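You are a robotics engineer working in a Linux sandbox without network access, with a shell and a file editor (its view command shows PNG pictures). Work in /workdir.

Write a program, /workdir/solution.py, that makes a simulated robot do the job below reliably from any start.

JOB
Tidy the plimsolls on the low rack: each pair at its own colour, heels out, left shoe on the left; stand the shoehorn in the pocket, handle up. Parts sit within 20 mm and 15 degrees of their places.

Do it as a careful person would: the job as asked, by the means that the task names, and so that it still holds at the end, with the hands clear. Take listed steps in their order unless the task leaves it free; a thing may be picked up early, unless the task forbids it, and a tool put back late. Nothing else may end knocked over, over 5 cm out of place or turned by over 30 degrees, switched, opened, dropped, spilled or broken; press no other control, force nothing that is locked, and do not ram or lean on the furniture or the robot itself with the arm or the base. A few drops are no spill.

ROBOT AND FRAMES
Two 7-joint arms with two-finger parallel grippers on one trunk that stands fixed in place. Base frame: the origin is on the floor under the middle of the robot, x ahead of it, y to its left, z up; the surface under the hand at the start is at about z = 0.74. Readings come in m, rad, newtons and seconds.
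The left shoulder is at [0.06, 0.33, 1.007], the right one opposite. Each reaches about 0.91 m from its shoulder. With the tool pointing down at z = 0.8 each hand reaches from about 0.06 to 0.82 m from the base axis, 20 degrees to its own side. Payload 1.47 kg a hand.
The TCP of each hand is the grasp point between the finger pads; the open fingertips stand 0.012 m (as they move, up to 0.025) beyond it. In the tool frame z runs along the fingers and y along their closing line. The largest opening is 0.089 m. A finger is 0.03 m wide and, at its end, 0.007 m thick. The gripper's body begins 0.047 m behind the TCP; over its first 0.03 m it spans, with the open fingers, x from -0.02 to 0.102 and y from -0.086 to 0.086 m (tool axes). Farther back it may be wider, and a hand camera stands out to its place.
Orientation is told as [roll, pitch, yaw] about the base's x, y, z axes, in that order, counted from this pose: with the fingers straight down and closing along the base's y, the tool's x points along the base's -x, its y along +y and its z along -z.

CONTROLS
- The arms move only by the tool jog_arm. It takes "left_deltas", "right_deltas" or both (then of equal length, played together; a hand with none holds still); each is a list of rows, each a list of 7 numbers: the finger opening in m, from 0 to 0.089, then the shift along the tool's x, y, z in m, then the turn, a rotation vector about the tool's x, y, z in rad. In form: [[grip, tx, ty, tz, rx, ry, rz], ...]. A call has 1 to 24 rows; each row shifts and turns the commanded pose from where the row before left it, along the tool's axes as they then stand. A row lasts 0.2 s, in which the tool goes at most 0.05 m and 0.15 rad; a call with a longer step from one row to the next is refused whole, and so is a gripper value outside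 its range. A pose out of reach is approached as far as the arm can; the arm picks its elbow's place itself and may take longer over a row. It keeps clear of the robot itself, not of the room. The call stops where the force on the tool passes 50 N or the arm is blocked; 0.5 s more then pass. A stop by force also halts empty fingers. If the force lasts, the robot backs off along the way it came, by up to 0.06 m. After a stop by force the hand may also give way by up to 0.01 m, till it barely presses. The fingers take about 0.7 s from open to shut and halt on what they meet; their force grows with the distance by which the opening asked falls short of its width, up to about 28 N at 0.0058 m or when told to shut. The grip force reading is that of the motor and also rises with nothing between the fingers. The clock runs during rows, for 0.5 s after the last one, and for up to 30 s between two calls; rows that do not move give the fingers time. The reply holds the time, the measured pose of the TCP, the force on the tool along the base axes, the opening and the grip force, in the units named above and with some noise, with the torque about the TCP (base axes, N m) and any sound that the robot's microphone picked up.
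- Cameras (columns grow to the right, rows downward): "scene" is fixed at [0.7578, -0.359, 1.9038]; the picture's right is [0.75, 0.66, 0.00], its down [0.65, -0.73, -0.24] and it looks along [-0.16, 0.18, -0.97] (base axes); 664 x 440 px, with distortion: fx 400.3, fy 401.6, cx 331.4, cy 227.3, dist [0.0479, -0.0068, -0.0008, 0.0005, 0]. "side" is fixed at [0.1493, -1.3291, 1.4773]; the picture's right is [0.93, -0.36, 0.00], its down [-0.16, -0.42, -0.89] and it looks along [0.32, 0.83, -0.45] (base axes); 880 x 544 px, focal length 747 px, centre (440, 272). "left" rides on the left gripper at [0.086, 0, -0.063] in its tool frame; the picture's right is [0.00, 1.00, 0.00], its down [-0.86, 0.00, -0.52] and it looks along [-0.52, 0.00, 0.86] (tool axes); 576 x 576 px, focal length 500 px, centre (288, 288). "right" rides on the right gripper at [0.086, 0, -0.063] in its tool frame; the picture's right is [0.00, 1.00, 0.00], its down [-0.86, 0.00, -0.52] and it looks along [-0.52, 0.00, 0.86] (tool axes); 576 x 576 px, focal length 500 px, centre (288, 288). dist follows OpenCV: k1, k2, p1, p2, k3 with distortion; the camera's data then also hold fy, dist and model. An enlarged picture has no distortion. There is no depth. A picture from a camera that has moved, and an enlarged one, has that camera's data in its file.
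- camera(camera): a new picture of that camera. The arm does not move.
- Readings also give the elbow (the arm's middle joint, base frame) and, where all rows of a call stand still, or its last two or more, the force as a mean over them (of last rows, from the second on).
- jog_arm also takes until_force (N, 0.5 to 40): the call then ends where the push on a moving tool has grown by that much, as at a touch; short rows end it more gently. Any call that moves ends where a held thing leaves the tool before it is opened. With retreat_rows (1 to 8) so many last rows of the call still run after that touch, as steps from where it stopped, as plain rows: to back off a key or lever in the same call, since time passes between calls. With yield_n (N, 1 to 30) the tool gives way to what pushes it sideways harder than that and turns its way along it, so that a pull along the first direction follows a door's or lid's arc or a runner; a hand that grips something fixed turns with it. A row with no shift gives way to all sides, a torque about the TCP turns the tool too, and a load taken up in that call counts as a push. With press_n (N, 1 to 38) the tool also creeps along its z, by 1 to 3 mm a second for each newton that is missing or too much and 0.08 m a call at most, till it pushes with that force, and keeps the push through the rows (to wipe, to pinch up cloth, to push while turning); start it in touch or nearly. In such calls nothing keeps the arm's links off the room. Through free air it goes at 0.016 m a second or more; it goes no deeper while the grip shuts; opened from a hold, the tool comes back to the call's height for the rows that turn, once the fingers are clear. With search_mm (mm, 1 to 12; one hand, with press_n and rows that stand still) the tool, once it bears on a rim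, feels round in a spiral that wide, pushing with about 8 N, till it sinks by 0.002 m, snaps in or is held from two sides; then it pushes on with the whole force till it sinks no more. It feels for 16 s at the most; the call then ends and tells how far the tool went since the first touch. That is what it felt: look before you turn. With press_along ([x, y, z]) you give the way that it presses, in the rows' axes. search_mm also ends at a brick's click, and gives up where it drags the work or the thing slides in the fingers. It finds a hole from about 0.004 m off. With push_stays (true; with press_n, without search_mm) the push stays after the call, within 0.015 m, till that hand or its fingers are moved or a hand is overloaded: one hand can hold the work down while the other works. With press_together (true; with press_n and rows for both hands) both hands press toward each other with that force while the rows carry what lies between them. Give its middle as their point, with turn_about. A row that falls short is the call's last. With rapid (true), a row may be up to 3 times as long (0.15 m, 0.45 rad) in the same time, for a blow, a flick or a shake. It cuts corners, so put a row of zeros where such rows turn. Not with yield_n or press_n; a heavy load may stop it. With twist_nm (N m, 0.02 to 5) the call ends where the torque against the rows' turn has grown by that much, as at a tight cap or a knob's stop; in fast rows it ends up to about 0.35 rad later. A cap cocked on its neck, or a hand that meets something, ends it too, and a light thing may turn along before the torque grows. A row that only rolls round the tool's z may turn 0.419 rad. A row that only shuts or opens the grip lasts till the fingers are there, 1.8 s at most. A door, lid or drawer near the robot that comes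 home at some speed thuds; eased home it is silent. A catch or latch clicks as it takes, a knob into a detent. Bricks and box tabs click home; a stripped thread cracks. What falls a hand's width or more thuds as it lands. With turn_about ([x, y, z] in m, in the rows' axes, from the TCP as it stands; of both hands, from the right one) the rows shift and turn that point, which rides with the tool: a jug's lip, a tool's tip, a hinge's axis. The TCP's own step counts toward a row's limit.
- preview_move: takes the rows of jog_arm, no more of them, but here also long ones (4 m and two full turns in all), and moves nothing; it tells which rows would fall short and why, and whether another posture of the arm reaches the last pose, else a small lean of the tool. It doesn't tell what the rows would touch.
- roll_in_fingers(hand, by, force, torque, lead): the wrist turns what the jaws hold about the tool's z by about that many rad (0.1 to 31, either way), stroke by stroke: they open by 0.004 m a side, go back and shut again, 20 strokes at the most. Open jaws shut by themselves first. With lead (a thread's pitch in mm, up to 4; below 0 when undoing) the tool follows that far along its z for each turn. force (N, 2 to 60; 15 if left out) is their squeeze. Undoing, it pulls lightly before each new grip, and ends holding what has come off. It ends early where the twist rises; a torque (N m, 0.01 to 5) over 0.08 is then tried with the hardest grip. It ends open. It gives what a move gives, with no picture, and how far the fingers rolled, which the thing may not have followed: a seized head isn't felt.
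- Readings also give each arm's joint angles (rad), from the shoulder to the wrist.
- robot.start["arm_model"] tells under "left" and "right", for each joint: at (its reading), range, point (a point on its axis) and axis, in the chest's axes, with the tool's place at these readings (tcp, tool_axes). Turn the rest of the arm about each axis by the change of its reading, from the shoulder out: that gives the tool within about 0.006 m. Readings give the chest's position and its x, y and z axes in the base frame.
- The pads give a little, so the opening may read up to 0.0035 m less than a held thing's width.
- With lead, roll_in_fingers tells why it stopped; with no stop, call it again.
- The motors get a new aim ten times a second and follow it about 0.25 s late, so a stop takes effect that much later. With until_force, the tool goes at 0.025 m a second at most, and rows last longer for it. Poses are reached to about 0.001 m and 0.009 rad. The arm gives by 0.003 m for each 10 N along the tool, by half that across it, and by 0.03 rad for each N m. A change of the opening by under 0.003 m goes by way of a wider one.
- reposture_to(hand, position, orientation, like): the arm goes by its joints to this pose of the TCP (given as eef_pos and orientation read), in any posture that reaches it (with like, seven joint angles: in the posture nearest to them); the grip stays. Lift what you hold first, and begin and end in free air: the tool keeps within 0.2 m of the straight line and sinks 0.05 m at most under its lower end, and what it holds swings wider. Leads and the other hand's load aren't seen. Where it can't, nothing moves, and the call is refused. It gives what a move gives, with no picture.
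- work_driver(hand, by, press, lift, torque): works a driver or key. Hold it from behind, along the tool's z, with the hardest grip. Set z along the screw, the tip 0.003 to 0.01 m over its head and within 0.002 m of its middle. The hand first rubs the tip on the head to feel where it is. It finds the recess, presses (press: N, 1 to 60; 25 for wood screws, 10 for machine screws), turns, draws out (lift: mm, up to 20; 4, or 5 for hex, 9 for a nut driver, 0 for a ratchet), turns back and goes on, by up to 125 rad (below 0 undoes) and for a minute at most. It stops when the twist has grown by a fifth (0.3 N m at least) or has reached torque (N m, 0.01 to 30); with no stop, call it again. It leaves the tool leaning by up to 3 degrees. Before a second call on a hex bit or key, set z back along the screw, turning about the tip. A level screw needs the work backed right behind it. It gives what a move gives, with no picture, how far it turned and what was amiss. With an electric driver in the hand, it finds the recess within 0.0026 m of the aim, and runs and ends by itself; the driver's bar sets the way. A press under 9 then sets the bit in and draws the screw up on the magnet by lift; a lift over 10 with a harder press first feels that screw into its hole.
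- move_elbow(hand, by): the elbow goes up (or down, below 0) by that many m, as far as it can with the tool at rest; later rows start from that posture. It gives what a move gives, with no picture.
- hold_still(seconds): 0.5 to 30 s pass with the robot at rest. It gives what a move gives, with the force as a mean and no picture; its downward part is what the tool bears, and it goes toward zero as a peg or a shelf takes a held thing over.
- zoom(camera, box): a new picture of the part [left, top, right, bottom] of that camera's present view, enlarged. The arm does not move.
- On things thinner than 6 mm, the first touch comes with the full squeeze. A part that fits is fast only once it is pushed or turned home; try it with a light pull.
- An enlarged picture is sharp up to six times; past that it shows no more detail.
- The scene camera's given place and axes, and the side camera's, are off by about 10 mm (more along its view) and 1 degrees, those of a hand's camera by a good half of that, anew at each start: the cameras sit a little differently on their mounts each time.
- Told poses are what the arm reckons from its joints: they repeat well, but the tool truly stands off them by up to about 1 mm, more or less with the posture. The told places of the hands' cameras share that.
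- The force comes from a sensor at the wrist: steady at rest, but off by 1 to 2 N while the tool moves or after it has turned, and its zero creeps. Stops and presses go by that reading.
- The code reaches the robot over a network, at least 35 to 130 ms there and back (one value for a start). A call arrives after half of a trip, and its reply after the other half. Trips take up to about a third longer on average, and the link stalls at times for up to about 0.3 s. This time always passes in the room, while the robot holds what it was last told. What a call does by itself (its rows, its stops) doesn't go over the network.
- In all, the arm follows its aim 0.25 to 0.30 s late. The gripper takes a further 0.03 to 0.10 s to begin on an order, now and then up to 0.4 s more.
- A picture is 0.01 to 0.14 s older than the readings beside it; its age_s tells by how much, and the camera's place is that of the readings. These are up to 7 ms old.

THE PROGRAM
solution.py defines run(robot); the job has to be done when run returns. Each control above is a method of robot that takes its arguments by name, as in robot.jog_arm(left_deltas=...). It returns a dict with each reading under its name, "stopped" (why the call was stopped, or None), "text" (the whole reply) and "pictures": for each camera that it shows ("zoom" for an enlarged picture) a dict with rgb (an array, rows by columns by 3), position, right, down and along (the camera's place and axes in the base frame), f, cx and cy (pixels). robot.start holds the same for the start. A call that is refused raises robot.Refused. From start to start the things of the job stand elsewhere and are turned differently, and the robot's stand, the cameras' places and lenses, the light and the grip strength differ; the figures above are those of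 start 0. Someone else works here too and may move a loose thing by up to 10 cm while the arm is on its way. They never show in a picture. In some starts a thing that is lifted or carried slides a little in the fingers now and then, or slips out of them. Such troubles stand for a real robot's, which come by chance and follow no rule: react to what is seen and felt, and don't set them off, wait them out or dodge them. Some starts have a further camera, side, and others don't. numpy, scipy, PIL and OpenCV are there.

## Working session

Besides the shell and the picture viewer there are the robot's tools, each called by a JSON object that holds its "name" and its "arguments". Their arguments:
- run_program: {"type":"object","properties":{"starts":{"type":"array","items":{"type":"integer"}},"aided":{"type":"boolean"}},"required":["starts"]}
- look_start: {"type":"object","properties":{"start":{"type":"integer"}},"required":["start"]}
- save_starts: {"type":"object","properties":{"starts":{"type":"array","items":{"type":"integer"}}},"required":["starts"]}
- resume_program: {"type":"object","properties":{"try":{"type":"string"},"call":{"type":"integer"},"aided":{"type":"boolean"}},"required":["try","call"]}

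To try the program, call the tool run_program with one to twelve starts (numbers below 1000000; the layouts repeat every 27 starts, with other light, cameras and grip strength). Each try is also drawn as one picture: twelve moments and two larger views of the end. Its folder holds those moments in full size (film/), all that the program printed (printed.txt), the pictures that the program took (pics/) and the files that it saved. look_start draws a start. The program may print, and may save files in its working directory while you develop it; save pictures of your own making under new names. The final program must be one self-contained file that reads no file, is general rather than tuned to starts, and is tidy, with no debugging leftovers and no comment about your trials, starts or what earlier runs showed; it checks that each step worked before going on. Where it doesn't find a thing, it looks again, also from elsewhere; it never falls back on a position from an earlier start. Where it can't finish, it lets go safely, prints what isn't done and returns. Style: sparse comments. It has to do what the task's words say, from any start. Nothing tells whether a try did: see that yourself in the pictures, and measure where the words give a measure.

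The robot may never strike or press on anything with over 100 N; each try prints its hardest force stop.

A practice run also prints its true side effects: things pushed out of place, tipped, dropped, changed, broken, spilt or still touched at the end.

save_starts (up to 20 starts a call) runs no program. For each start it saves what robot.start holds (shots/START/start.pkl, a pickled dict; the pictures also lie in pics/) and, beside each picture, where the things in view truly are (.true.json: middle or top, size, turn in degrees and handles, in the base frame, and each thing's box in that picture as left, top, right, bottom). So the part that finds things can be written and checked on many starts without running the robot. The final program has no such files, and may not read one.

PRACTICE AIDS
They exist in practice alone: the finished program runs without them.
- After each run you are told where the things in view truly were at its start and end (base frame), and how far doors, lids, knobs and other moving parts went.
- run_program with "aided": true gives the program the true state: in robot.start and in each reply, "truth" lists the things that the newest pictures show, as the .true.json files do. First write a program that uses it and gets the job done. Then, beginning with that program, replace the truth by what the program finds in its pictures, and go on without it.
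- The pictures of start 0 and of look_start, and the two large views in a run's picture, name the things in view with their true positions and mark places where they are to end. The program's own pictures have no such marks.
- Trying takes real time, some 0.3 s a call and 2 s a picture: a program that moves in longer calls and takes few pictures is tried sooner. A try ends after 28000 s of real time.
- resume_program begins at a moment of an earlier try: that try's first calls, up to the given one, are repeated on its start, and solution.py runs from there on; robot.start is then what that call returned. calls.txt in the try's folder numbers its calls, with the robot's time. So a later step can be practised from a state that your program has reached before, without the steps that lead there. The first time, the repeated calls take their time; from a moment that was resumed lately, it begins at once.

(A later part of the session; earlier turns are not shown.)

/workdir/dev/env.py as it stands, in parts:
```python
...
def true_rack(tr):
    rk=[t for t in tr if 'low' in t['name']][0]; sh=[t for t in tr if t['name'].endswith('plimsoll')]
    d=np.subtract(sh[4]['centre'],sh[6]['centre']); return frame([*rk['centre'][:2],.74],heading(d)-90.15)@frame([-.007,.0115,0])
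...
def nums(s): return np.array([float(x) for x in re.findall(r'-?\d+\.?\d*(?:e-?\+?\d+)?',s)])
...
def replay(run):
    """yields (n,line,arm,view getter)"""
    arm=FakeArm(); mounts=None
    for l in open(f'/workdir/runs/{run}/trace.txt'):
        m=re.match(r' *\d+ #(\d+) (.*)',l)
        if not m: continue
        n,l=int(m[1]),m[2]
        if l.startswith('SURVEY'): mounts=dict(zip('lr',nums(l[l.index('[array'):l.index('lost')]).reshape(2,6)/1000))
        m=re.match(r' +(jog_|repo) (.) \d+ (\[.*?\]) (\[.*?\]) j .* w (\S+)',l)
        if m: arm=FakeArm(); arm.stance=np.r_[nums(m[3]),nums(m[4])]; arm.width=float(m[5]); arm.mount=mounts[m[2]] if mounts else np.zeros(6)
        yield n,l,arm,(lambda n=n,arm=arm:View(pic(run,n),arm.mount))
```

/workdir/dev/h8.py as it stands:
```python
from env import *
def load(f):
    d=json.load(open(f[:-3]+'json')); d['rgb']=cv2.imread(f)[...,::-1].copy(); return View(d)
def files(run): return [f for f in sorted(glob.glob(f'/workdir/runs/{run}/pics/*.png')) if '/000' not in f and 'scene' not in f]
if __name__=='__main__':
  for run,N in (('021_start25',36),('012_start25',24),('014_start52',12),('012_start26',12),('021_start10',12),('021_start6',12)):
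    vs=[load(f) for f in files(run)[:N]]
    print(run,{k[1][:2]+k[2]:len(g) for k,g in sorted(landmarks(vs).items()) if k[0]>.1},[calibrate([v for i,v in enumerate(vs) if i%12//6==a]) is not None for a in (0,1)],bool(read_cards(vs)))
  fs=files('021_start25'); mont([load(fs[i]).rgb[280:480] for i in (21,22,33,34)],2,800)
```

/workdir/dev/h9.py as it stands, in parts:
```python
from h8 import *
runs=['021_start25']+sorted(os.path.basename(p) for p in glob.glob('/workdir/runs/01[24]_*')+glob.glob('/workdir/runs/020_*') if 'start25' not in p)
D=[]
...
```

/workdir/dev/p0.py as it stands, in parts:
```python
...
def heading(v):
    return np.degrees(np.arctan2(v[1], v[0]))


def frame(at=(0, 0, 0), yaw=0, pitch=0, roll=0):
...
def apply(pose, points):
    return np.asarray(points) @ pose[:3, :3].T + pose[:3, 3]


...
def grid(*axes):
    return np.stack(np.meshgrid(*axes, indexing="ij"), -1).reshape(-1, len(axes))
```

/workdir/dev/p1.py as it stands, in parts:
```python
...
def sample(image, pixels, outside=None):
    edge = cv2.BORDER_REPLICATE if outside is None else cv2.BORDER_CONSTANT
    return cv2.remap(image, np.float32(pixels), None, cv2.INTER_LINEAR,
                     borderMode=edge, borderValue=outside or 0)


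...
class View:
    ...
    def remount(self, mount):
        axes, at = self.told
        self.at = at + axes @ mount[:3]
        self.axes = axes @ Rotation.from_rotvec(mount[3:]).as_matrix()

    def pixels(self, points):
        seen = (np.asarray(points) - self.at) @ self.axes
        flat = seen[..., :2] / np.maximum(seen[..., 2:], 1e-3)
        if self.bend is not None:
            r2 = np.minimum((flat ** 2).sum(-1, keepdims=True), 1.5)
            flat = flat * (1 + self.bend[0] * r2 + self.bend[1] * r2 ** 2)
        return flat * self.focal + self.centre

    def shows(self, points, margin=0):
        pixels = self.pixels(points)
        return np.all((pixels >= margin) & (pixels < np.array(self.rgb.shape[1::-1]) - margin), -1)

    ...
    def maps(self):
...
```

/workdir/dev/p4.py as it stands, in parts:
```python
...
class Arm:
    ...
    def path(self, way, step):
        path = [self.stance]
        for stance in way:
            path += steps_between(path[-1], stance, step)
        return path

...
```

View /workdir/pics/a.png

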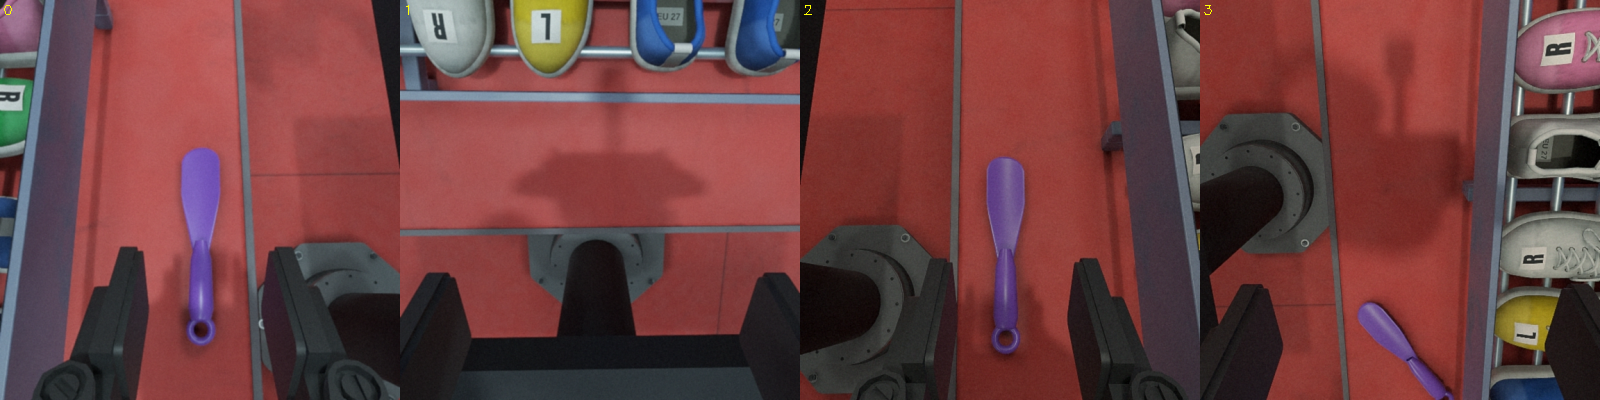

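```bash
cd /workdir && cat > dev/h11.py <<'E'
from h8 import *
for run in sorted(os.path.basename(p) for p in glob.glob('/workdir/runs/01[24]_*')+glob.glob('/workdir/runs/02[12]_*')):
    l=[l for l in open(f'/workdir/runs/{run}/trace.txt') if 'SURVEY' in l]
    if not l: continue
    l=l[0]; x=nums(l[l.index('SURVEY'):l.index("['")]); M=nums(l[l.index('[array'):l.index('lost')]).reshape(2,6)/1000
    tr=json.load(open(f'/workdir/shots/{int(run[9:])%27}/pics/000_scene.true.json'))['things']; rk=true_rack(tr); site=rk@frame(yaw=0 if rk[0,0]>0 else 180)
    vs=[load(f) for f in files(run)[:12]]
    for i,v in enumerate(vs): v.remount(M[i//6])
    depths=np.arange(.17,.32,.002); out=[]
    for lo,hi in ((-.5,-.17),(-.17,.17),(.17,.5),(-.4,.4)):
        spots=apply(site,grid(-depths,np.arange(lo,hi,.02),[0])).reshape(len(depths),-1,3)
        red=sum(np.float32(sample(v.maps['red'][:345],v.pixels(spots),0)).sum(1) for v in vs); cnt=sum((v.shows(spots)&(v.pixels(spots)[...,1]<344)).sum(1) for v in vs)
        b=(red+255*3)/(cnt+3)/255; out.append('%.3f(%.2f n%d)'%(depths[b.argmin()],b.min(),cnt[b.argmin()]))
    print(run,round(heading(site[:,0])),l[l.index('depth'):][6:11],*out)
E
python dev/h11.py
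```

```text
012_start10 2 0.276 0.188(0.56 n24) 0.236(0.96 n7) 0.250(0.70 n2) 0.188(0.89 n58)
012_start12 0 0.272 0.170(0.73 n40) 0.252(0.89 n5) 0.256(0.88 n2) 0.172(0.86 n75)
012_start22 0 0.274 0.172(0.49 n36) 0.170(1.00 n19) 0.222(0.90 n6) 0.172(0.70 n64)
012_start25 0 0.248 0.248(0.10 n26) 0.250(0.17 n15) 0.250(0.14 n19) 0.250(0.05 n53)
012_start26 -1 0.246 0.170(0.86 n38) 0.232(0.94 n9) 0.234(0.97 n10) 0.170(0.93 n67)
012_start6 0 0.230 0.232(0.17 n15) 0.230(0.20 n12) 0.228(0.12 n23) 0.232(0.07 n42)
014_start11 -1 0.268 0.192(0.86 n26) 0.232(0.88 n5) 0.238(0.96 n22) 0.170(0.93 n70)
014_start15 3 0.298 0.204(0.46 n36) 0.252(0.50 n13) 0.242(0.48 n25) 0.254(0.64 n14)
014_start19 4 0.278 0.196(0.65 n31) 0.230(0.61 n3) 0.234(0.75 n1) 0.204(0.79 n53)
014_start24 -4 0.296 0.236(0.34 n9) 0.242(0.87 n9) 0.244(0.98 n19) 0.176(0.77 n73)
014_start4 -3 0.288 0.172(0.45 n39) 0.236(0.83 n3) 0.238(0.93 n8) 0.176(0.71 n71)
014_start52 0 0.248 0.246(0.60 n2) 0.200(0.45 n19) 0.254(0.75 n1) 0.246(0.68 n3)
021_start10 2 0.276 0.190(0.60 n22) 0.242(0.80 n1) 0.250(0.75 n1) 0.190(0.92 n52)
021_start11 -1 0.270 0.176(0.87 n35) 0.236(0.86 n2) 0.242(0.96 n20) 0.170(0.93 n70)
021_start4036 -1 0.298 0.170(0.70 n40) 0.242(0.79 n9) 0.242(0.92 n7) 0.170(0.82 n71)
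021_start6 0 0.230 0.232(0.16 n16) 0.230(0.20 n12) 0.228(0.12 n22) 0.230(0.06 n45)
021_start8012 0 0.260 0.210(0.82 n20) 0.204(0.72 n15) 0.236(0.97 n20) 0.208(0.85 n50)
022_start106 0 0.248 0.248(0.12 n22) 0.248(0.18 n14) 0.250(0.09 n29) 0.250(0.06 n49)
022_start107 -1 0.278 0.222(0.92 n5) 0.220(0.63 n6) 0.202(0.98 n23) 0.220(0.87 n18)
022_start133 0 0.250 0.250(0.11 n24) 0.250(0.15 n17) 0.252(0.09 n32) 0.252(0.05 n56)
022_start134 -1 0.284 0.240(0.75 n1) 0.236(0.94 n14) 0.254(0.27 n10) 0.254(0.25 n9)
022_start25 0 0.248 0.248(0.10 n27) 0.250(0.18 n14) 0.250(0.13 n20) 0.250(0.05 n53)
022_start4036 -1 0.294 0.170(0.72 n40) 0.240(0.89 n9) 0.242(0.85 n7) 0.242(0.76 n5)
022_start79 0 0.248 0.250(0.50 n3) 0.252(0.43 n4) 0.252(0.10 n26) 0.252(0.11 n24)
022_start80 -1 0.298 0.242(0.19 n13) 0.248(0.30 n7) 0.250(0.47 n7) 0.248(0.23 n23)
```

```bash
cd /workdir && ls dev && wc -l dev/p*.py && cat dev/build.sh && cat dev/sub.py && cat dev/p6.py
```

```text
aided1.py
bak15
base0.py
build.sh
cal.py
dbg.py
env.py
exp2.py
exp3.py
exp4.py
fix0r.npy
g1.py
g2.py
g3.py
g4.py
g5.py
g6.py
g7.py
g8.py
grid.py
h1.py
h10.py
h11.py
h2.py
h3.py
h4.py
h5.py
h6.py
h7.py
h8.py
h9.py
lab.py
ld.py
m1.py
m2.py
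m3.py
m4.py
m5.py
mont.py
p0.py
p1.py
p2.py
p3.py
p4.py
p5.py
p6.py
solution_020.py
sub.py
x2.py
   79 dev/p0.py
  159 dev/p1.py
  263 dev/p2.py
  145 dev/p3.py
  175 dev/p4.py
   55 dev/p5.py
  605 dev/p6.py
 1481 total
#!/bin/bash
cd /workdir; cat dev/p[0-6].py > solution.py; for x in "$@"; do cat dev/$x.py >> solution.py; done; python -c "import ast;ast.parse(open('solution.py').read())"; wc -l solution.py
def sub(f,a,b):
    f='/workdir/dev/'+f+'.py'; s=open(f).read(); assert s.count(a)==1,(f,s.count(a),a); open(f,'w').write(s.replace(a,b))
def span(f,a,z,b):
    f='/workdir/dev/'+f+'.py'; s=open(f).read(); assert s.count(a)==1,(f,s.count(a),a); i=s.index(a); j=s.index(z,i+1); open(f,'w').write(s[:i]+b+s[j:])
# ---------------------------------------------------------------- the job

BACK = 0.130  # the hands keep this side of whatever stands behind the rack
TRIES = 8


class Job:
    def __init__(self, robot):
        self.robot = robot
        self.arms = [Arm(robot, "left"), Arm(robot, "right")]
        self.active = self.arms[1]
        self.shoes = {(colour, side): Shoe(colour, side) for colour in COLOURS for side in SLOTS}
        self.horn = Horn()
        self.things = [*self.shoes.values(), self.horn]
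        self.rack_points = rack_cloud()
        self.rack = self.order = self.pocket = None
        self.site = None  # the rack's frame, turned so that x points away from the robot
        self.depth = None
        self.horn_stands = False
        self.failures = Counter()

    # ---- room to move

    def known(self, *ignored):
        return [t for t in self.things if t.pose is not None and t not in ignored]

    def travel_height(self, arm, stances):
        tops = [t.cloud()[:, 2].max() for t in self.known(arm.held) if not t.lost]
        top = max([TABLE + 0.132 + 0.05 * any(t.lost for t in self.things), *tops])
        hang = 0.042
        for stance in stances:
            hang = max(hang, stance[2] - hand_corners(tool(stance), arm.opening)[:, 2].min())
            if arm.held:
                hang = max(hang, stance[2] - apply(tool(stance) @ arm.held.grip, arm.held.points)[:, 2].min())
        return top + hang + 0.03

    def overhang(self, pose):
        return -1 if self.site is None else local(self.site, hand_corners(pose, WIDE))[:, 0].max() - BACK

    def route(self, arm, start, end):
        """Up, across and down to `end`, bent toward the robot where room or reach demand it."""
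        height = self.travel_height(arm, np.linspace(start, end, 4))
        way = steps_between(raised(start, height), raised(end, height), 0.03 if arm.held else 0.046)
        for stance in way[:-1] if end[2] >= height else way:
            if self.overhang(tool(stance)) > 0:
                stance[:3] -= self.site[:3, 0] * self.overhang(tool(stance))
            stance[:2] -= unit(arm.wrist(tool(stance))[:2]) * 1.2 * max(arm.stretch(tool(stance)) - STRETCH, 0)
        return [raised(start, height)] * int(start[2] < height - 0.004) + way + [end]

    def above(self, arm, stance):
        clear = backed(stance, 0.06)
        return raised(clear, self.travel_height(arm, [clear]))

    def travel(self, arm, stance):
        if arm.move(*self.route(arm, arm.stance, stance)):
            return True
        self.park(arm, straighten=True)
        return arm.move(*self.route(arm, arm.stance, stance))

    def park(self, arm, straighten=False):
        straighten |= arm.cramped()
        if norm(arm.stance[:3] - arm.rest) > 0.02:
            twist = np.clip(arm.stance[3] - arm.azimuth(tool(arm.stance)), 60, 300)
            stance = np.r_[arm.rest, heading(arm.rest - arm.shoulder) + twist, 0, 0]
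            straighten |= not arm.move(*self.route(arm, arm.stance, stance))
        if straighten or arm.cramped():
            arm.straighten()

    def use(self, arm):
        self.park(self.arms[arm is self.arms[0]])
        if arm.cramped():
            self.park(arm)
        self.active = arm
        return arm

    def arm_near(self, point):
        return self.use(self.arms[int(point[1] + 0.06 * self.active.side < 0)])

    # ---- looking

    def look_at(self, arm, target, yaw, pitch, distance):
        """A picture of the target, from as near the asked direction as room and reach allow."""
        options = []
        for lean, roll in grid(range(-30, 31, 5), range(-30, 31, 5)):
            pose = frame(target, heading(self.site[:, 0]) + yaw, pitch + lean, roll) @ DOWN
            pose = pose @ frame(-LENS - distance * GAZE)
            excess = max(arm.stretch(pose) - 0.62, 0) + 3 * max(self.overhang(pose), 0)
            options.append((np.hypot(lean, roll) + 3000 * excess, pose))
        pose = min(options, key=lambda o: o[0])[1]
        stance = min(arm.windings(pose), key=lambda w: 2 * w[0] + abs(w[1][3] - arm.stance[3]))[1]
        stance = shifted(stance, -self.site[:3, 0] * max(self.overhang(pose), 0))
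        arm.opening = WIDE
        self.travel(arm, raised(stance, self.travel_height(arm, [stance])))
        return arm.look()

    def scene(self, parked=True):
        for arm in self.arms if parked else ():
            self.park(arm)
        return View(self.robot.camera(camera="scene")["pictures"]["scene"])

    def set_rack(self, rack):
        self.rack = rack
        self.site = rack @ frame(yaw=0 if rack[0, 0] > 0 else 180)
        self.pocket = None

    def survey(self):
        """Find the rack, true up the hand cameras, and read the cards and the shoes."""
        scenes = [self.scene(parked=False), self.scene()]
        self.site = max(map(rough_rack, scenes), key=lambda found: found[0])[1]
        views = {arm: [] for arm in self.arms}
        for shift in (0, 0.05, -0.05):
            mounts = []
            for arm in self.arms:
                self.use(arm)
                inner, outer = 0.13 * arm.side - self.site[1, 3] / 2, 0.40 * arm.side
                middle = (inner + outer) / 2
                for along, yaw, pitch in ((inner, 20, 8), (outer, 30, 8), (middle, 90, 30),
                                          (inner, 180, 20), (outer, 180, 20), (middle, 270, 25)):
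                    target = apply(self.site, [-0.02, along + shift, 0.07])
                    views[arm].append(self.look_at(arm, target, yaw * arm.side, pitch, 0.32))
                mounts.append(calibrate(views[arm]))
            seen = sum(views.values(), [])
            cards = all(mount is not None for mount in mounts) and read_cards(seen)
            if cards:
                break
        else:
            raise Stuck("the rack's cards could not be read")
        for arm, mount in zip(self.arms, mounts):
            arm.mount = mount
        self.set_rack(cards[0])
        self.order = cards[1]
        self.depth = table_depth(seen, self.site)
        for shoe in self.shoes.values():
            self.settle(shoe, seen)
        self.find(self.horn, [spot for view in scenes[::-1] + seen for spot in purple_patches(view, self.site)])

    def sightings(self, view):
        """Shoes whose labels show them standing flat: pose and misfit of each."""
        found = {}
        for letter in view.letters:
            shoe = self.shoes.get((letter.around, letter.side))
            if shoe and letter.paper == "white" and tilt(-view.rays(letter.at)) < 45:
                pose, misfit = min((shoe.pose_from(view, letter, level) for level in (TABLE, TABLE + BARS)),
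                                   key=lambda fit: fit[1])
                if misfit < 0.11 and view.shows(apply(pose, LABELS[shoe.side][0]), 25):
                    found[shoe] = pose, misfit
        return found

    def settle(self, shoe, views):
        """Accept a shoe as standing flat where two views agree on it."""
        seen = sorted(filter(None, (self.sightings(view).get(shoe) for view in views)), key=lambda fit: fit[1])
        for (a, _), (b, _) in itertools.combinations(seen, 2):
            if within(a, b, 0.005, 5):
                shoe.found(a, flat=True)
                return True
        return False

    def observe(self, view):
        """Bring the standing shoes up to date; gives those that the view confirms."""
        confirmed = []
        for shoe, (pose, misfit) in self.sightings(view).items():
            if shoe.lost or not shoe.flat or any(within(pose, t.pose, 0.015, 20) for t in self.known(shoe)):
                continue
            if misfit < 0.05 or not within(pose, shoe.pose, 0.006, 5):
                shoe.pose = pose
            confirmed.append(shoe)
        return confirmed

    def matcher(self, thing, views):
        decoys = [t.cloud() for t in self.known(thing) if t.colour == thing.colour and not t.lost]
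        if thing.colour in self.order:
            along = card_middle(self.order.index(thing.colour)) + np.array([-0.08, 0.08])
            card = apply(self.rack, grid([BOARD], along, [0.059, 0.125]))
            decoys.append(card)
        return Matcher(thing, views, decoys)

    def examine(self, thing, spot):
        """Look at a spot from three sides; where the thing seems to lie nearby, look there."""
        for _ in range(3):
            arm, views = self.arm_near(spot), []
            for yaw in (90, 180, 270) if arm.stance[3] < 180 else (270, 180, 90):
                views.append(self.look_at(arm, spot, yaw, 15, 0.31))
                self.observe(views[-1])
                if thing is not self.horn and self.settle(thing, views):
                    return True
            pose, likeness = self.matcher(thing, views).search(spot)
            centre = apply(pose, thing.middle)
            if likeness > 0.52 and norm(centre - spot) < 0.06:
                thing.matched(pose)
                return True
            if likeness < 0.42 or norm(centre - spot) < 0.01:
                break
            spot = centre
        return False

    def places_to_search(self, thing, hints):
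        yield from sorted(hints, key=lambda spot: norm(spot - self.site[:3, 3]) // 0.6)
        if thing.pose is not None:
            yield np.r_[thing.centre()[:2], TABLE + 0.06]
        if thing is self.horn:
            yield from purple_patches(self.scene(), self.site)
        sweep = apply(self.site, grid([-0.1], np.linspace(-0.55, 0.55, 5), [0.05]))
        yield from sorted(sweep, key=lambda spot: norm(spot - self.active.stance[:3]))

    def find(self, thing, hints=()):
        searched = []
        for spot in self.places_to_search(thing, hints):
            if all(norm(spot - other) > 0.06 for other in searched):
                if self.examine(thing, spot):
                    return True
                searched.append(spot)
        thing.pose = None
        thing.misses += TRIES // 2
        return False

    def confirm(self, thing, arm):
        """Whether the arm's camera shows the thing where it is thought to be."""
        view, before = arm.look(), thing.pose
        if thing in self.observe(view):
            return within(before, thing.pose, 0.010, 8)
        part = arm.sees(view, thing.cloud())
        if part.sum() < 40:
            return True
        shifts = grid(*[np.linspace(-0.024, 0.024, 13)] * 2, [0])
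        scores = Matcher(thing, [view], part=part).scores([frame(shift) @ thing.pose for shift in shifts])
        lenience = 0.03 + 0.05 * min(thing.misses, 3)
        return scores[norm(shifts) < 0.0095].max() + lenience >= max(scores.max(), 0.5)

    # ---- planning

    def home(self, shoe):
        return self.rack @ frame([-0.002, card_middle(self.order.index(shoe.colour)) + SLOTS[shoe.side], BARS])

    def in_pocket(self, lift, aside, yaw=0, pitch=0):
        pocket = POCKET if self.pocket is None else self.pocket
        foot = frame([*pocket[:2], POCKET_FLOOR + lift], 90 * np.sign(pocket[1]), -90)
        return self.rack @ foot @ frame([0, 0, aside], yaw, pitch) @ frame([0.0875, 0, 0])

    def at_home(self, shoe):
        slack = (0.007, 5) if shoe.placings < 3 else (0.014, 10)
        return not shoe.lost and not shoe.fell and within(shoe.pose, self.home(shoe), *slack)

    def in_the_way(self, thing, pose, gap):
        outline = KDTree(apply(pose, thing.points)[:, :2])
        return [t for t in self.known(thing)
                if norm(t.centre() - pose[:3, 3]) < 0.25 and outline.query(t.cloud()[:, :2])[0].min() < gap]

    def obstacles(self, *ignored):
        return np.vstack([apply(self.rack, self.rack_points), *(t.cloud() for t in self.known(*ignored))])

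    def stances(self, pose, opening, cloud):
        """Each arm's ways of bringing its open hand to this pose: cost, arm, stance."""
        lean = tilt(-pose[:, 2])
        if lean > 56 or self.overhang(pose) > 0:
            return []
        out = way_out(pose)
        lift = max(TABLE + 0.002 - hand_corners(pose, opening)[:, 2].min(), 0) / out[2]
        if lift > opening / 3:
            return []
        pose = frame(lift * out) @ pose
        gap = min(hand_gap(frame(d * out) @ pose, opening, cloud) for d in (0, 0.04))
        if gap < -0.001:
            return []
        cost = 4000 * lift + 20000 * max(0.005 - gap, 0) + lean / 2
        high = frame(0.06 * out + UP * max(TABLE + 0.15 - pose[2, 3], 0.02)) @ pose
        found = []
        for arm in self.arms:
            stretch = max(arm.stretch(pose), arm.stretch(high))
            if stretch < STRETCH and norm(arm.wrist(pose)[:2]) > 0.2:
                reach = 100 * stretch + 3000 * max(stretch - 0.58, 0)
                found += [(cost + reach + winding, arm, stance) for winding, stance in arm.windings(pose)]
        return found

    def picks(self, thing, pose, grasps):
        cloud = self.obstacles(thing)
        cloud = cloud[norm(cloud - pose[:3, 3]) < 0.3]
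        picks = [(grasp, self.stances(pose @ grasp.pose, grasp.opening, cloud)) for grasp in grasps]
        return [pick for pick in picks if pick[1]]

    def best_move(self, thing, picks, goal, gone=()):
        cloud = self.obstacles(thing, *gone)
        cloud = cloud[norm(cloud - goal[:3, 3]) < 0.3]
        moves = []
        for grasp, starts in picks:
            ends = self.stances(goal @ grasp.settled, grasp.opening, cloud)
            for (to_pick, arm, pick), (to_place, same, place) in itertools.product(starts, ends):
                if arm is same:
                    cost = grasp.cost + to_pick + to_place + abs(place[3] - pick[3]) / 2
                    cost += 150 * self.failures[thing, arm, grasp.key] + 40 * self.failures[thing, arm]
                    moves.append(Move(cost, thing, arm, grasp, pick, place, goal))
        return min(moves, key=lambda move: move.cost, default=None)

    def final_move(self, thing, pose):
        """The move that takes a thing from this pose to its place once that is vacant."""
        picks = self.picks(thing, pose, final_grasps(thing))
< truncated lines 360-368 >
...[0].cost + min(cost + 150 * self.failures[thing, arm, p[0].key]
                                                 for cost, arm, _ in p[1]))
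        target = apply(self.rack, POCKET) if thing is self.horn else self.home(thing)[:3, 3]
        near_side = local(self.site, apply(self.rack, [BOARD, 0, 0]))[0] < 0
        lane = min(0.20 if near_side or not thing.flat else 0.175, self.depth - 0.04)
        moves = []
        for along, yaw in grid(np.arange(-0.5, 0.51, 0.05), [90, -90]) if picks else ():
            spot = thing.lying(self.site @ frame([-lane, along, 0], yaw))
            if self.in_the_way(thing, spot, 0.04):
                continue
            found = [(extra, self.best_move(thing, picks[:14], thing.rolled(spot, roll)))
                     for roll, extra in thing.release_rolls().items()]
            found = [(move.cost + extra, move) for extra, move in found if move]
            onward = found and self.final_move(thing, spot)
            if onward or not must_lead_on:
                detour = norm(spot[:3, 3] - thing.centre()) + norm(spot[:3, 3] - target)
                extra = 300 * detour + (onward.cost if onward else 1500) + 60 * thing.misses * RNG.random()
                moves += [(cost + extra, move) for cost, move in found]
        return min(moves, key=lambda m: m[0])[1] if moves else None

    def clearing_move(self, thing):
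        """A move that takes away a neighbour, to give the fingers room."""
        neighbours = [t for t in self.in_the_way(thing, thing.pose, 0.06) if not (t is self.horn and self.horn_stands)]
        move = first(map(self.table_move, sorted(neighbours, key=lambda t: norm(t.centre() - thing.centre()))))
        if move:
            thing.hemmed = True
            thing.misses += 1
        return move

    def next_shoe_move(self):
        todo = [s for s in self.shoes.values() if not s.lost and not self.at_home(s) and s.misses < TRIES]
        awkward = sorted((s for s in todo if s.hemmed or not s.flat), key=lambda s: -s.centre()[2])
        return (first(map(self.table_move, awkward)) or first(map(self.clearing_move, awkward))
                or self.sorting_move(todo) or first(map(self.clearing_move, todo)))

    def sorting_move(self, todo):
        direct = {shoe: self.final_move(shoe, shoe.pose) for shoe in todo if shoe.flat}
        blockers = {shoe: self.in_the_way(shoe, self.home(shoe), 0.001) for shoe in direct}
        ready = [move for shoe, move in direct.items() if move and not blockers[shoe]]
        if ready:
            return min(ready, key=lambda m: m.cost / 10 + 100 * (m.arm is not self.active) + 4000 * m.pick[2])
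        relayed = [shoe for shoe in direct if not blockers[shoe]]
        blocking = sorted((t for t in self.things if t.misses < TRIES and any(t in b for b in blockers.values())),
                          key=lambda t: (t not in direct, direct.get(t) is not None))
        options = [(thing, True) for thing in relayed + blocking[:3]] + [(thing, False) for thing in blocking]
        return first(itertools.starmap(self.table_move, options))

    # ---- handling

    def perform(self, move):
        arm, thing = self.use(move.arm), move.thing
        try:
            done = self.within_reach(move) and self.pick_up(move)
            if done:
                done = self.insert(move) if tilt(move.goal[:, 0]) < 45 else self.set_down(move)
            if arm.held:
                self.put_back(move)
        except Slipped:
            thing.pose, thing.lost, thing.fell = tool(arm.stance) @ thing.grip, True, True
            arm.held = None
            arm.fingers(move.grasp.opening)
            arm.move(shifted(arm.stance, 0.03 * UP))
            return
        if not done:
            thing.misses += 1
            self.failures.update([(thing, arm), (thing, arm, move.grasp.key)])

    def within_reach(self, move):
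        arm = move.arm
        start, end = self.above(arm, move.pick), self.above(arm, move.place)
        for last_try in (False, True):
            if arm.can_move([*self.route(arm, arm.stance, start), move.pick, start,
                             *self.route(arm, start, end), move.place]):
                return True
            if not last_try:
                self.park(arm, straighten=True)
        return False

    def pick_up(self, move):
        arm, thing, planned = move.arm, move.thing, move.thing.pose
        arm.opening = move.grasp.opening
        if not self.travel(arm, self.above(arm, move.pick)):
            return False
        if not self.confirm(thing, arm):
            thing.lost = thing.pose is planned
            return False
        pick = stance_of(thing.pose @ np.linalg.inv(planned) @ tool(move.pick), move.pick[3])
        feel = 0.006 if thing is self.horn and thing.flat else 0
        if arm.move(backed(pick, 0.06), step=0.03):
            if not arm.move(backed(pick, -feel), step=0.004, until_force=3 if feel else 6):
                arm.move(backed(arm.stance, 0.001 if feel else 0.003))
        if norm(arm.stance[:3] - pick[:3]) < (0.006 if feel else 0.012) and self.confirm(thing, arm):
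            hand = tool(arm.stance)
            arm.fingers(0)
            if 0.012 < arm.width < move.grasp.opening - 0.003:
                thing.grip = np.linalg.inv(move.grasp.settled) @ move.grasp.pose @ np.linalg.inv(hand) @ thing.pose
                arm.held = thing
                if thing is self.horn:
                    thing.measure(arm.view)
                if feel and tilt(way_out(hand)) > 8:  # a slanted pinch is weak: drag it into the open first
                    arm.move(shifted(arm.stance, 0.03 * unit(way_out(hand) * [1, 1, 0.05])), step=0.006)
                arm.move(backed(arm.stance, 0.06), step=0.02)
                return True
            arm.fingers(move.grasp.opening)
        arm.move(backed(arm.stance, 0.06), step=0.02)
        thing.lost = True
        return False

    def slide_of(self, shoe, arm):
        """How far a held shoe has slid toward its toe."""
        view, pose = arm.look(), tool(arm.stance) @ shoe.grip
        middle, _, down = LABELS[shoe.side]
        for letter in view.letters:
            ends = letter.at + np.outer([0, 0.5, -0.5], letter.span[:, 1])
            at, low, high = local(pose, view.on_plane(ends, apply(pose, middle), pose[:3, 2]))
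            if letter.side == shoe.side and norm(at - middle) < 0.04 and norm(low - high) > 0.7 * norm(down):
                return at[0] - middle[0]
        return 0

    def lower_and_release(self, arm, stance, opening):
        thing = arm.held
        arm.move(shifted(stance, 0.065 * UP), step=0.025)
        arm.move(shifted(stance, -(0.003 if thing.flat else 0.012) * UP), step=0.005, until_force=4)
        thing.pose, thing.lost = tool(arm.stance) @ thing.grip, True
        thing.fell, thing.hemmed = arm.stance[2] > stance[2] + 0.012, False
        arm.held = None
        arm.fingers(opening)
        arm.move(backed(arm.stance, 0.06), step=0.02)

    def set_down(self, move):
        arm, thing, place = move.arm, move.thing, move.place
        if not self.travel(arm, self.above(arm, place)):
            return False
        if thing is self.horn:
            self.lower_and_release(arm, place, move.grasp.opening)
            return True
        self.lower_and_release(arm, shifted(place, -self.slide_of(thing, arm) * move.goal[:3, 0]), move.grasp.opening)
        thing.placings += within(move.goal, self.home(thing), 0.001, 1)
        if tilt(move.goal[:, 2]) < 5:
            thing.found(move.goal, flat=True)
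            arm.move(self.above(arm, place), step=0.03)
            thing.lost = not self.confirm(thing, arm) and thing.pose is move.goal
        return True

    def put_back(self, move):
        self.travel(move.arm, self.above(move.arm, move.pick))
        self.lower_and_release(move.arm, move.pick, move.grasp.opening)

    # ---- the shoehorn

    def locate_pocket(self):
        for end, pitch in itertools.product((1, -1), (33, 40)):
            expected = POCKET * [1, end, 1]
            spot = apply(self.rack, expected)
            view = self.look_at(self.arm_near(spot), spot, 90 * np.sign(local(self.site, spot)[1]), pitch, 0.26)
            self.pocket = find_pocket(view, self.rack, expected)
            if self.pocket is not None:
                return
        raise Stuck("the pocket was not found")

    def insert(self, move):
        arm, horn = move.arm, self.horn
        outward = self.rack[:3, 1] * np.sign(self.pocket[1])
        beside = apply(self.site, [-0.15, local(self.site, move.place[:3])[1], 0])
        beside = np.r_[beside, move.place[3], move.pick[4] / 2, 0]
        if not (self.travel(arm, self.above(arm, beside)) and self.travel(arm, shifted(move.place, 0.135 * UP))):
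            return False
        for nudge in (0, 0.004, -0.004, 0.008, -0.008):
            if not horn.regauge(arm.look(), tool(arm.stance)):
                return False
            seat = shifted(stance_of(move.goal @ np.linalg.inv(horn.grip), move.place[3]), nudge * outward)
            if not within(tool(seat), tool(move.place), 0.035, 15):
                return False
            seat = raised(seat, move.place[2])
            arm.move(shifted(seat, 0.125 * UP), step=0.02)
            rim = [shifted(seat, height * UP) for height in np.arange(0.068, 0.045, -0.002)]
            if arm.move(*rim, shifted(seat, 0.025 * UP), step=0.01, until_force=3) and self.blade_in_pocket(arm.look()):
                arm.move(shifted(seat, -0.005 * UP), step=0.002, until_force=2.5)
                horn.found(move.goal, flat=False)
                self.ease_off(arm)
                arm.move(shifted(arm.stance, -0.06 * tool(arm.stance)[:3, 2]), step=0.02)
                self.check_horn()
                return self.horn_stands
            arm.move(raised(arm.stance, seat[2] + 0.135), step=0.02)
        return False

    def ease_off(self, arm):
        """Let go of the standing shoehorn in two steps; if it tips sideways, stand it up again."""
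        arm.held = None
        offsets = np.linspace(-0.035, 0.035, 71)
        across = apply(self.horn.pose, grid([0.022], offsets, [0]))
        for tries_left in (3, 2, 1, 0):
            arm.fingers(arm.width + 0.005, rows=8)
            arm.fingers(0.06, rows=14)
            view = arm.look()
            handle = np.float32(sample(view.maps["purple"], view.pixels(across)[None], 0)[0])
            aside = handle @ offsets / (handle.sum() + 1)
            if abs(aside) < 0.009 or not tries_left:
                return
            arm.fingers(0)
            arm.move(shifted(arm.stance, -0.003 * np.sign(aside) * self.horn.pose[:3, 1]), step=0.002)

    def blade_in_pocket(self, view):
        """The blade must show in the pocket's mouth, and pass behind the rack's hoop."""
        across = grid(np.linspace(-0.004, 0.004, 5), [-0.002, 0, 0.002], [0])
        hoop = [self.pocket[0], HOOP[0] * np.sign(self.pocket[1]), HOOP[1]]
        pixels = view.pixels(apply(self.rack, [self.pocket + across, hoop + across]))
        in_mouth, on_hoop = sample(view.maps["purple"], pixels, 0).mean(1)
        return in_mouth > 80 and on_hoop < 200

    def check_horn(self):
        """Look from two sides for a handle that stands out of the pocket at the right height."""
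        spot = apply(self.rack, self.pocket + [0, 0, 0.06])
        arm, end = self.arm_near(spot), np.sign(local(self.site, spot)[1])
        views = [self.look_at(arm, spot, yaw * end, -5, 0.25) for yaw in (90, 30)]
        matcher = Matcher(self.horn, views, part=self.horn.points[:, 0] > 0.03)
        leans = grid([-0.004, 0, 0.004], np.arange(-12, 13, 1.5), np.arange(-12, 13, 1.5))
        seated, proud = (matcher.scores([self.in_pocket(lift, *lean) for lean in leans]).max() for lift in (0, 0.02))
        self.horn_stands = seated > max(proud, 0.68)
        self.horn.lost = not self.horn_stands

    # ---- the steps

    def sort_shoes(self):
        for _ in range(70):
            for thing in self.things:
                if thing.lost and thing.misses < TRIES:
                    self.find(thing)
            move = self.next_shoe_move()
            if not move:
                return
            self.perform(move)

    def inspect(self):
        """Look along the whole rack; tells whether every shoe is in its place."""
        views = []
        for along in self.active.side * CARD_PITCH * np.array([2.25, 0.75, -0.75, -2.25]):
            spot = apply(self.site, [0, along, 0.08])
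            views.append(self.look_at(self.arm_near(spot), spot, 180, 28, 0.31))
        cards = read_cards(views, self.order)
        if cards and not within(cards[0], self.rack, 0.005, 0.6):
            self.set_rack(cards[0])
        confirmed = [shoe for view in views for shoe in self.observe(view)]
        for shoe in self.shoes.values():
            if shoe not in confirmed and shoe.misses < TRIES:
                shoe.lost = True
                self.find(shoe)
        return all(map(self.at_home, self.shoes.values()))

    def stand_horn(self):
        horn = self.horn
        if self.pocket is None:
            self.locate_pocket()
        if self.horn_stands:
            self.check_horn()
        for _ in range(2 * TRIES):
            if self.horn_stands or horn.misses >= TRIES or not self.find(horn):
                return
            if tilt(horn.pose[:, 0]) < 15 and norm(horn.centre() - self.in_pocket(0, 0)[:3, 3]) < 0.011:
                self.horn_stands = True
                return
            move = horn.flat and self.final_move(horn, horn.pose) or self.table_move(horn) or self.clearing_move(horn)
            if not move:
                return
            self.perform(move)

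    def work(self):
        self.survey()
        for _ in range(3):
            for _ in range(3):
                self.sort_shoes()
                if self.inspect():
                    break
            self.stand_horn()
            if self.inspect() and self.horn_stands:
                return

    def let_go(self, arm):
        """Set down what the hand holds on whatever lies below it."""
        with suppress(Slipped):
            arm.move(shifted(arm.stance, UP * (TABLE - arm.stance[2])), step=0.01, until_force=4)
        arm.held.lost, arm.held = True, None
        arm.fingers(min(arm.width + 0.03, WIDE))

    def finish(self):
        for arm in self.arms:
            with suppress(self.robot.Refused):
                if arm.held:
                    self.let_go(arm)
                self.park(arm)
        undone = [s.name for s in self.shoes.values() if s.lost or not within(s.pose, self.home(s), 0.017, 13)]
        undone += [self.horn.name] * (not self.horn_stands)
        print("Not in place: " + ", ".join(undone) if undone else "All plimsolls and the shoehorn are in place.")


def run(robot):
    job = Job(robot)
    try:
        job.work()
    except (Stuck, robot.Refused) as problem:
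        print("Stopped:", problem)
    job.finish()
```

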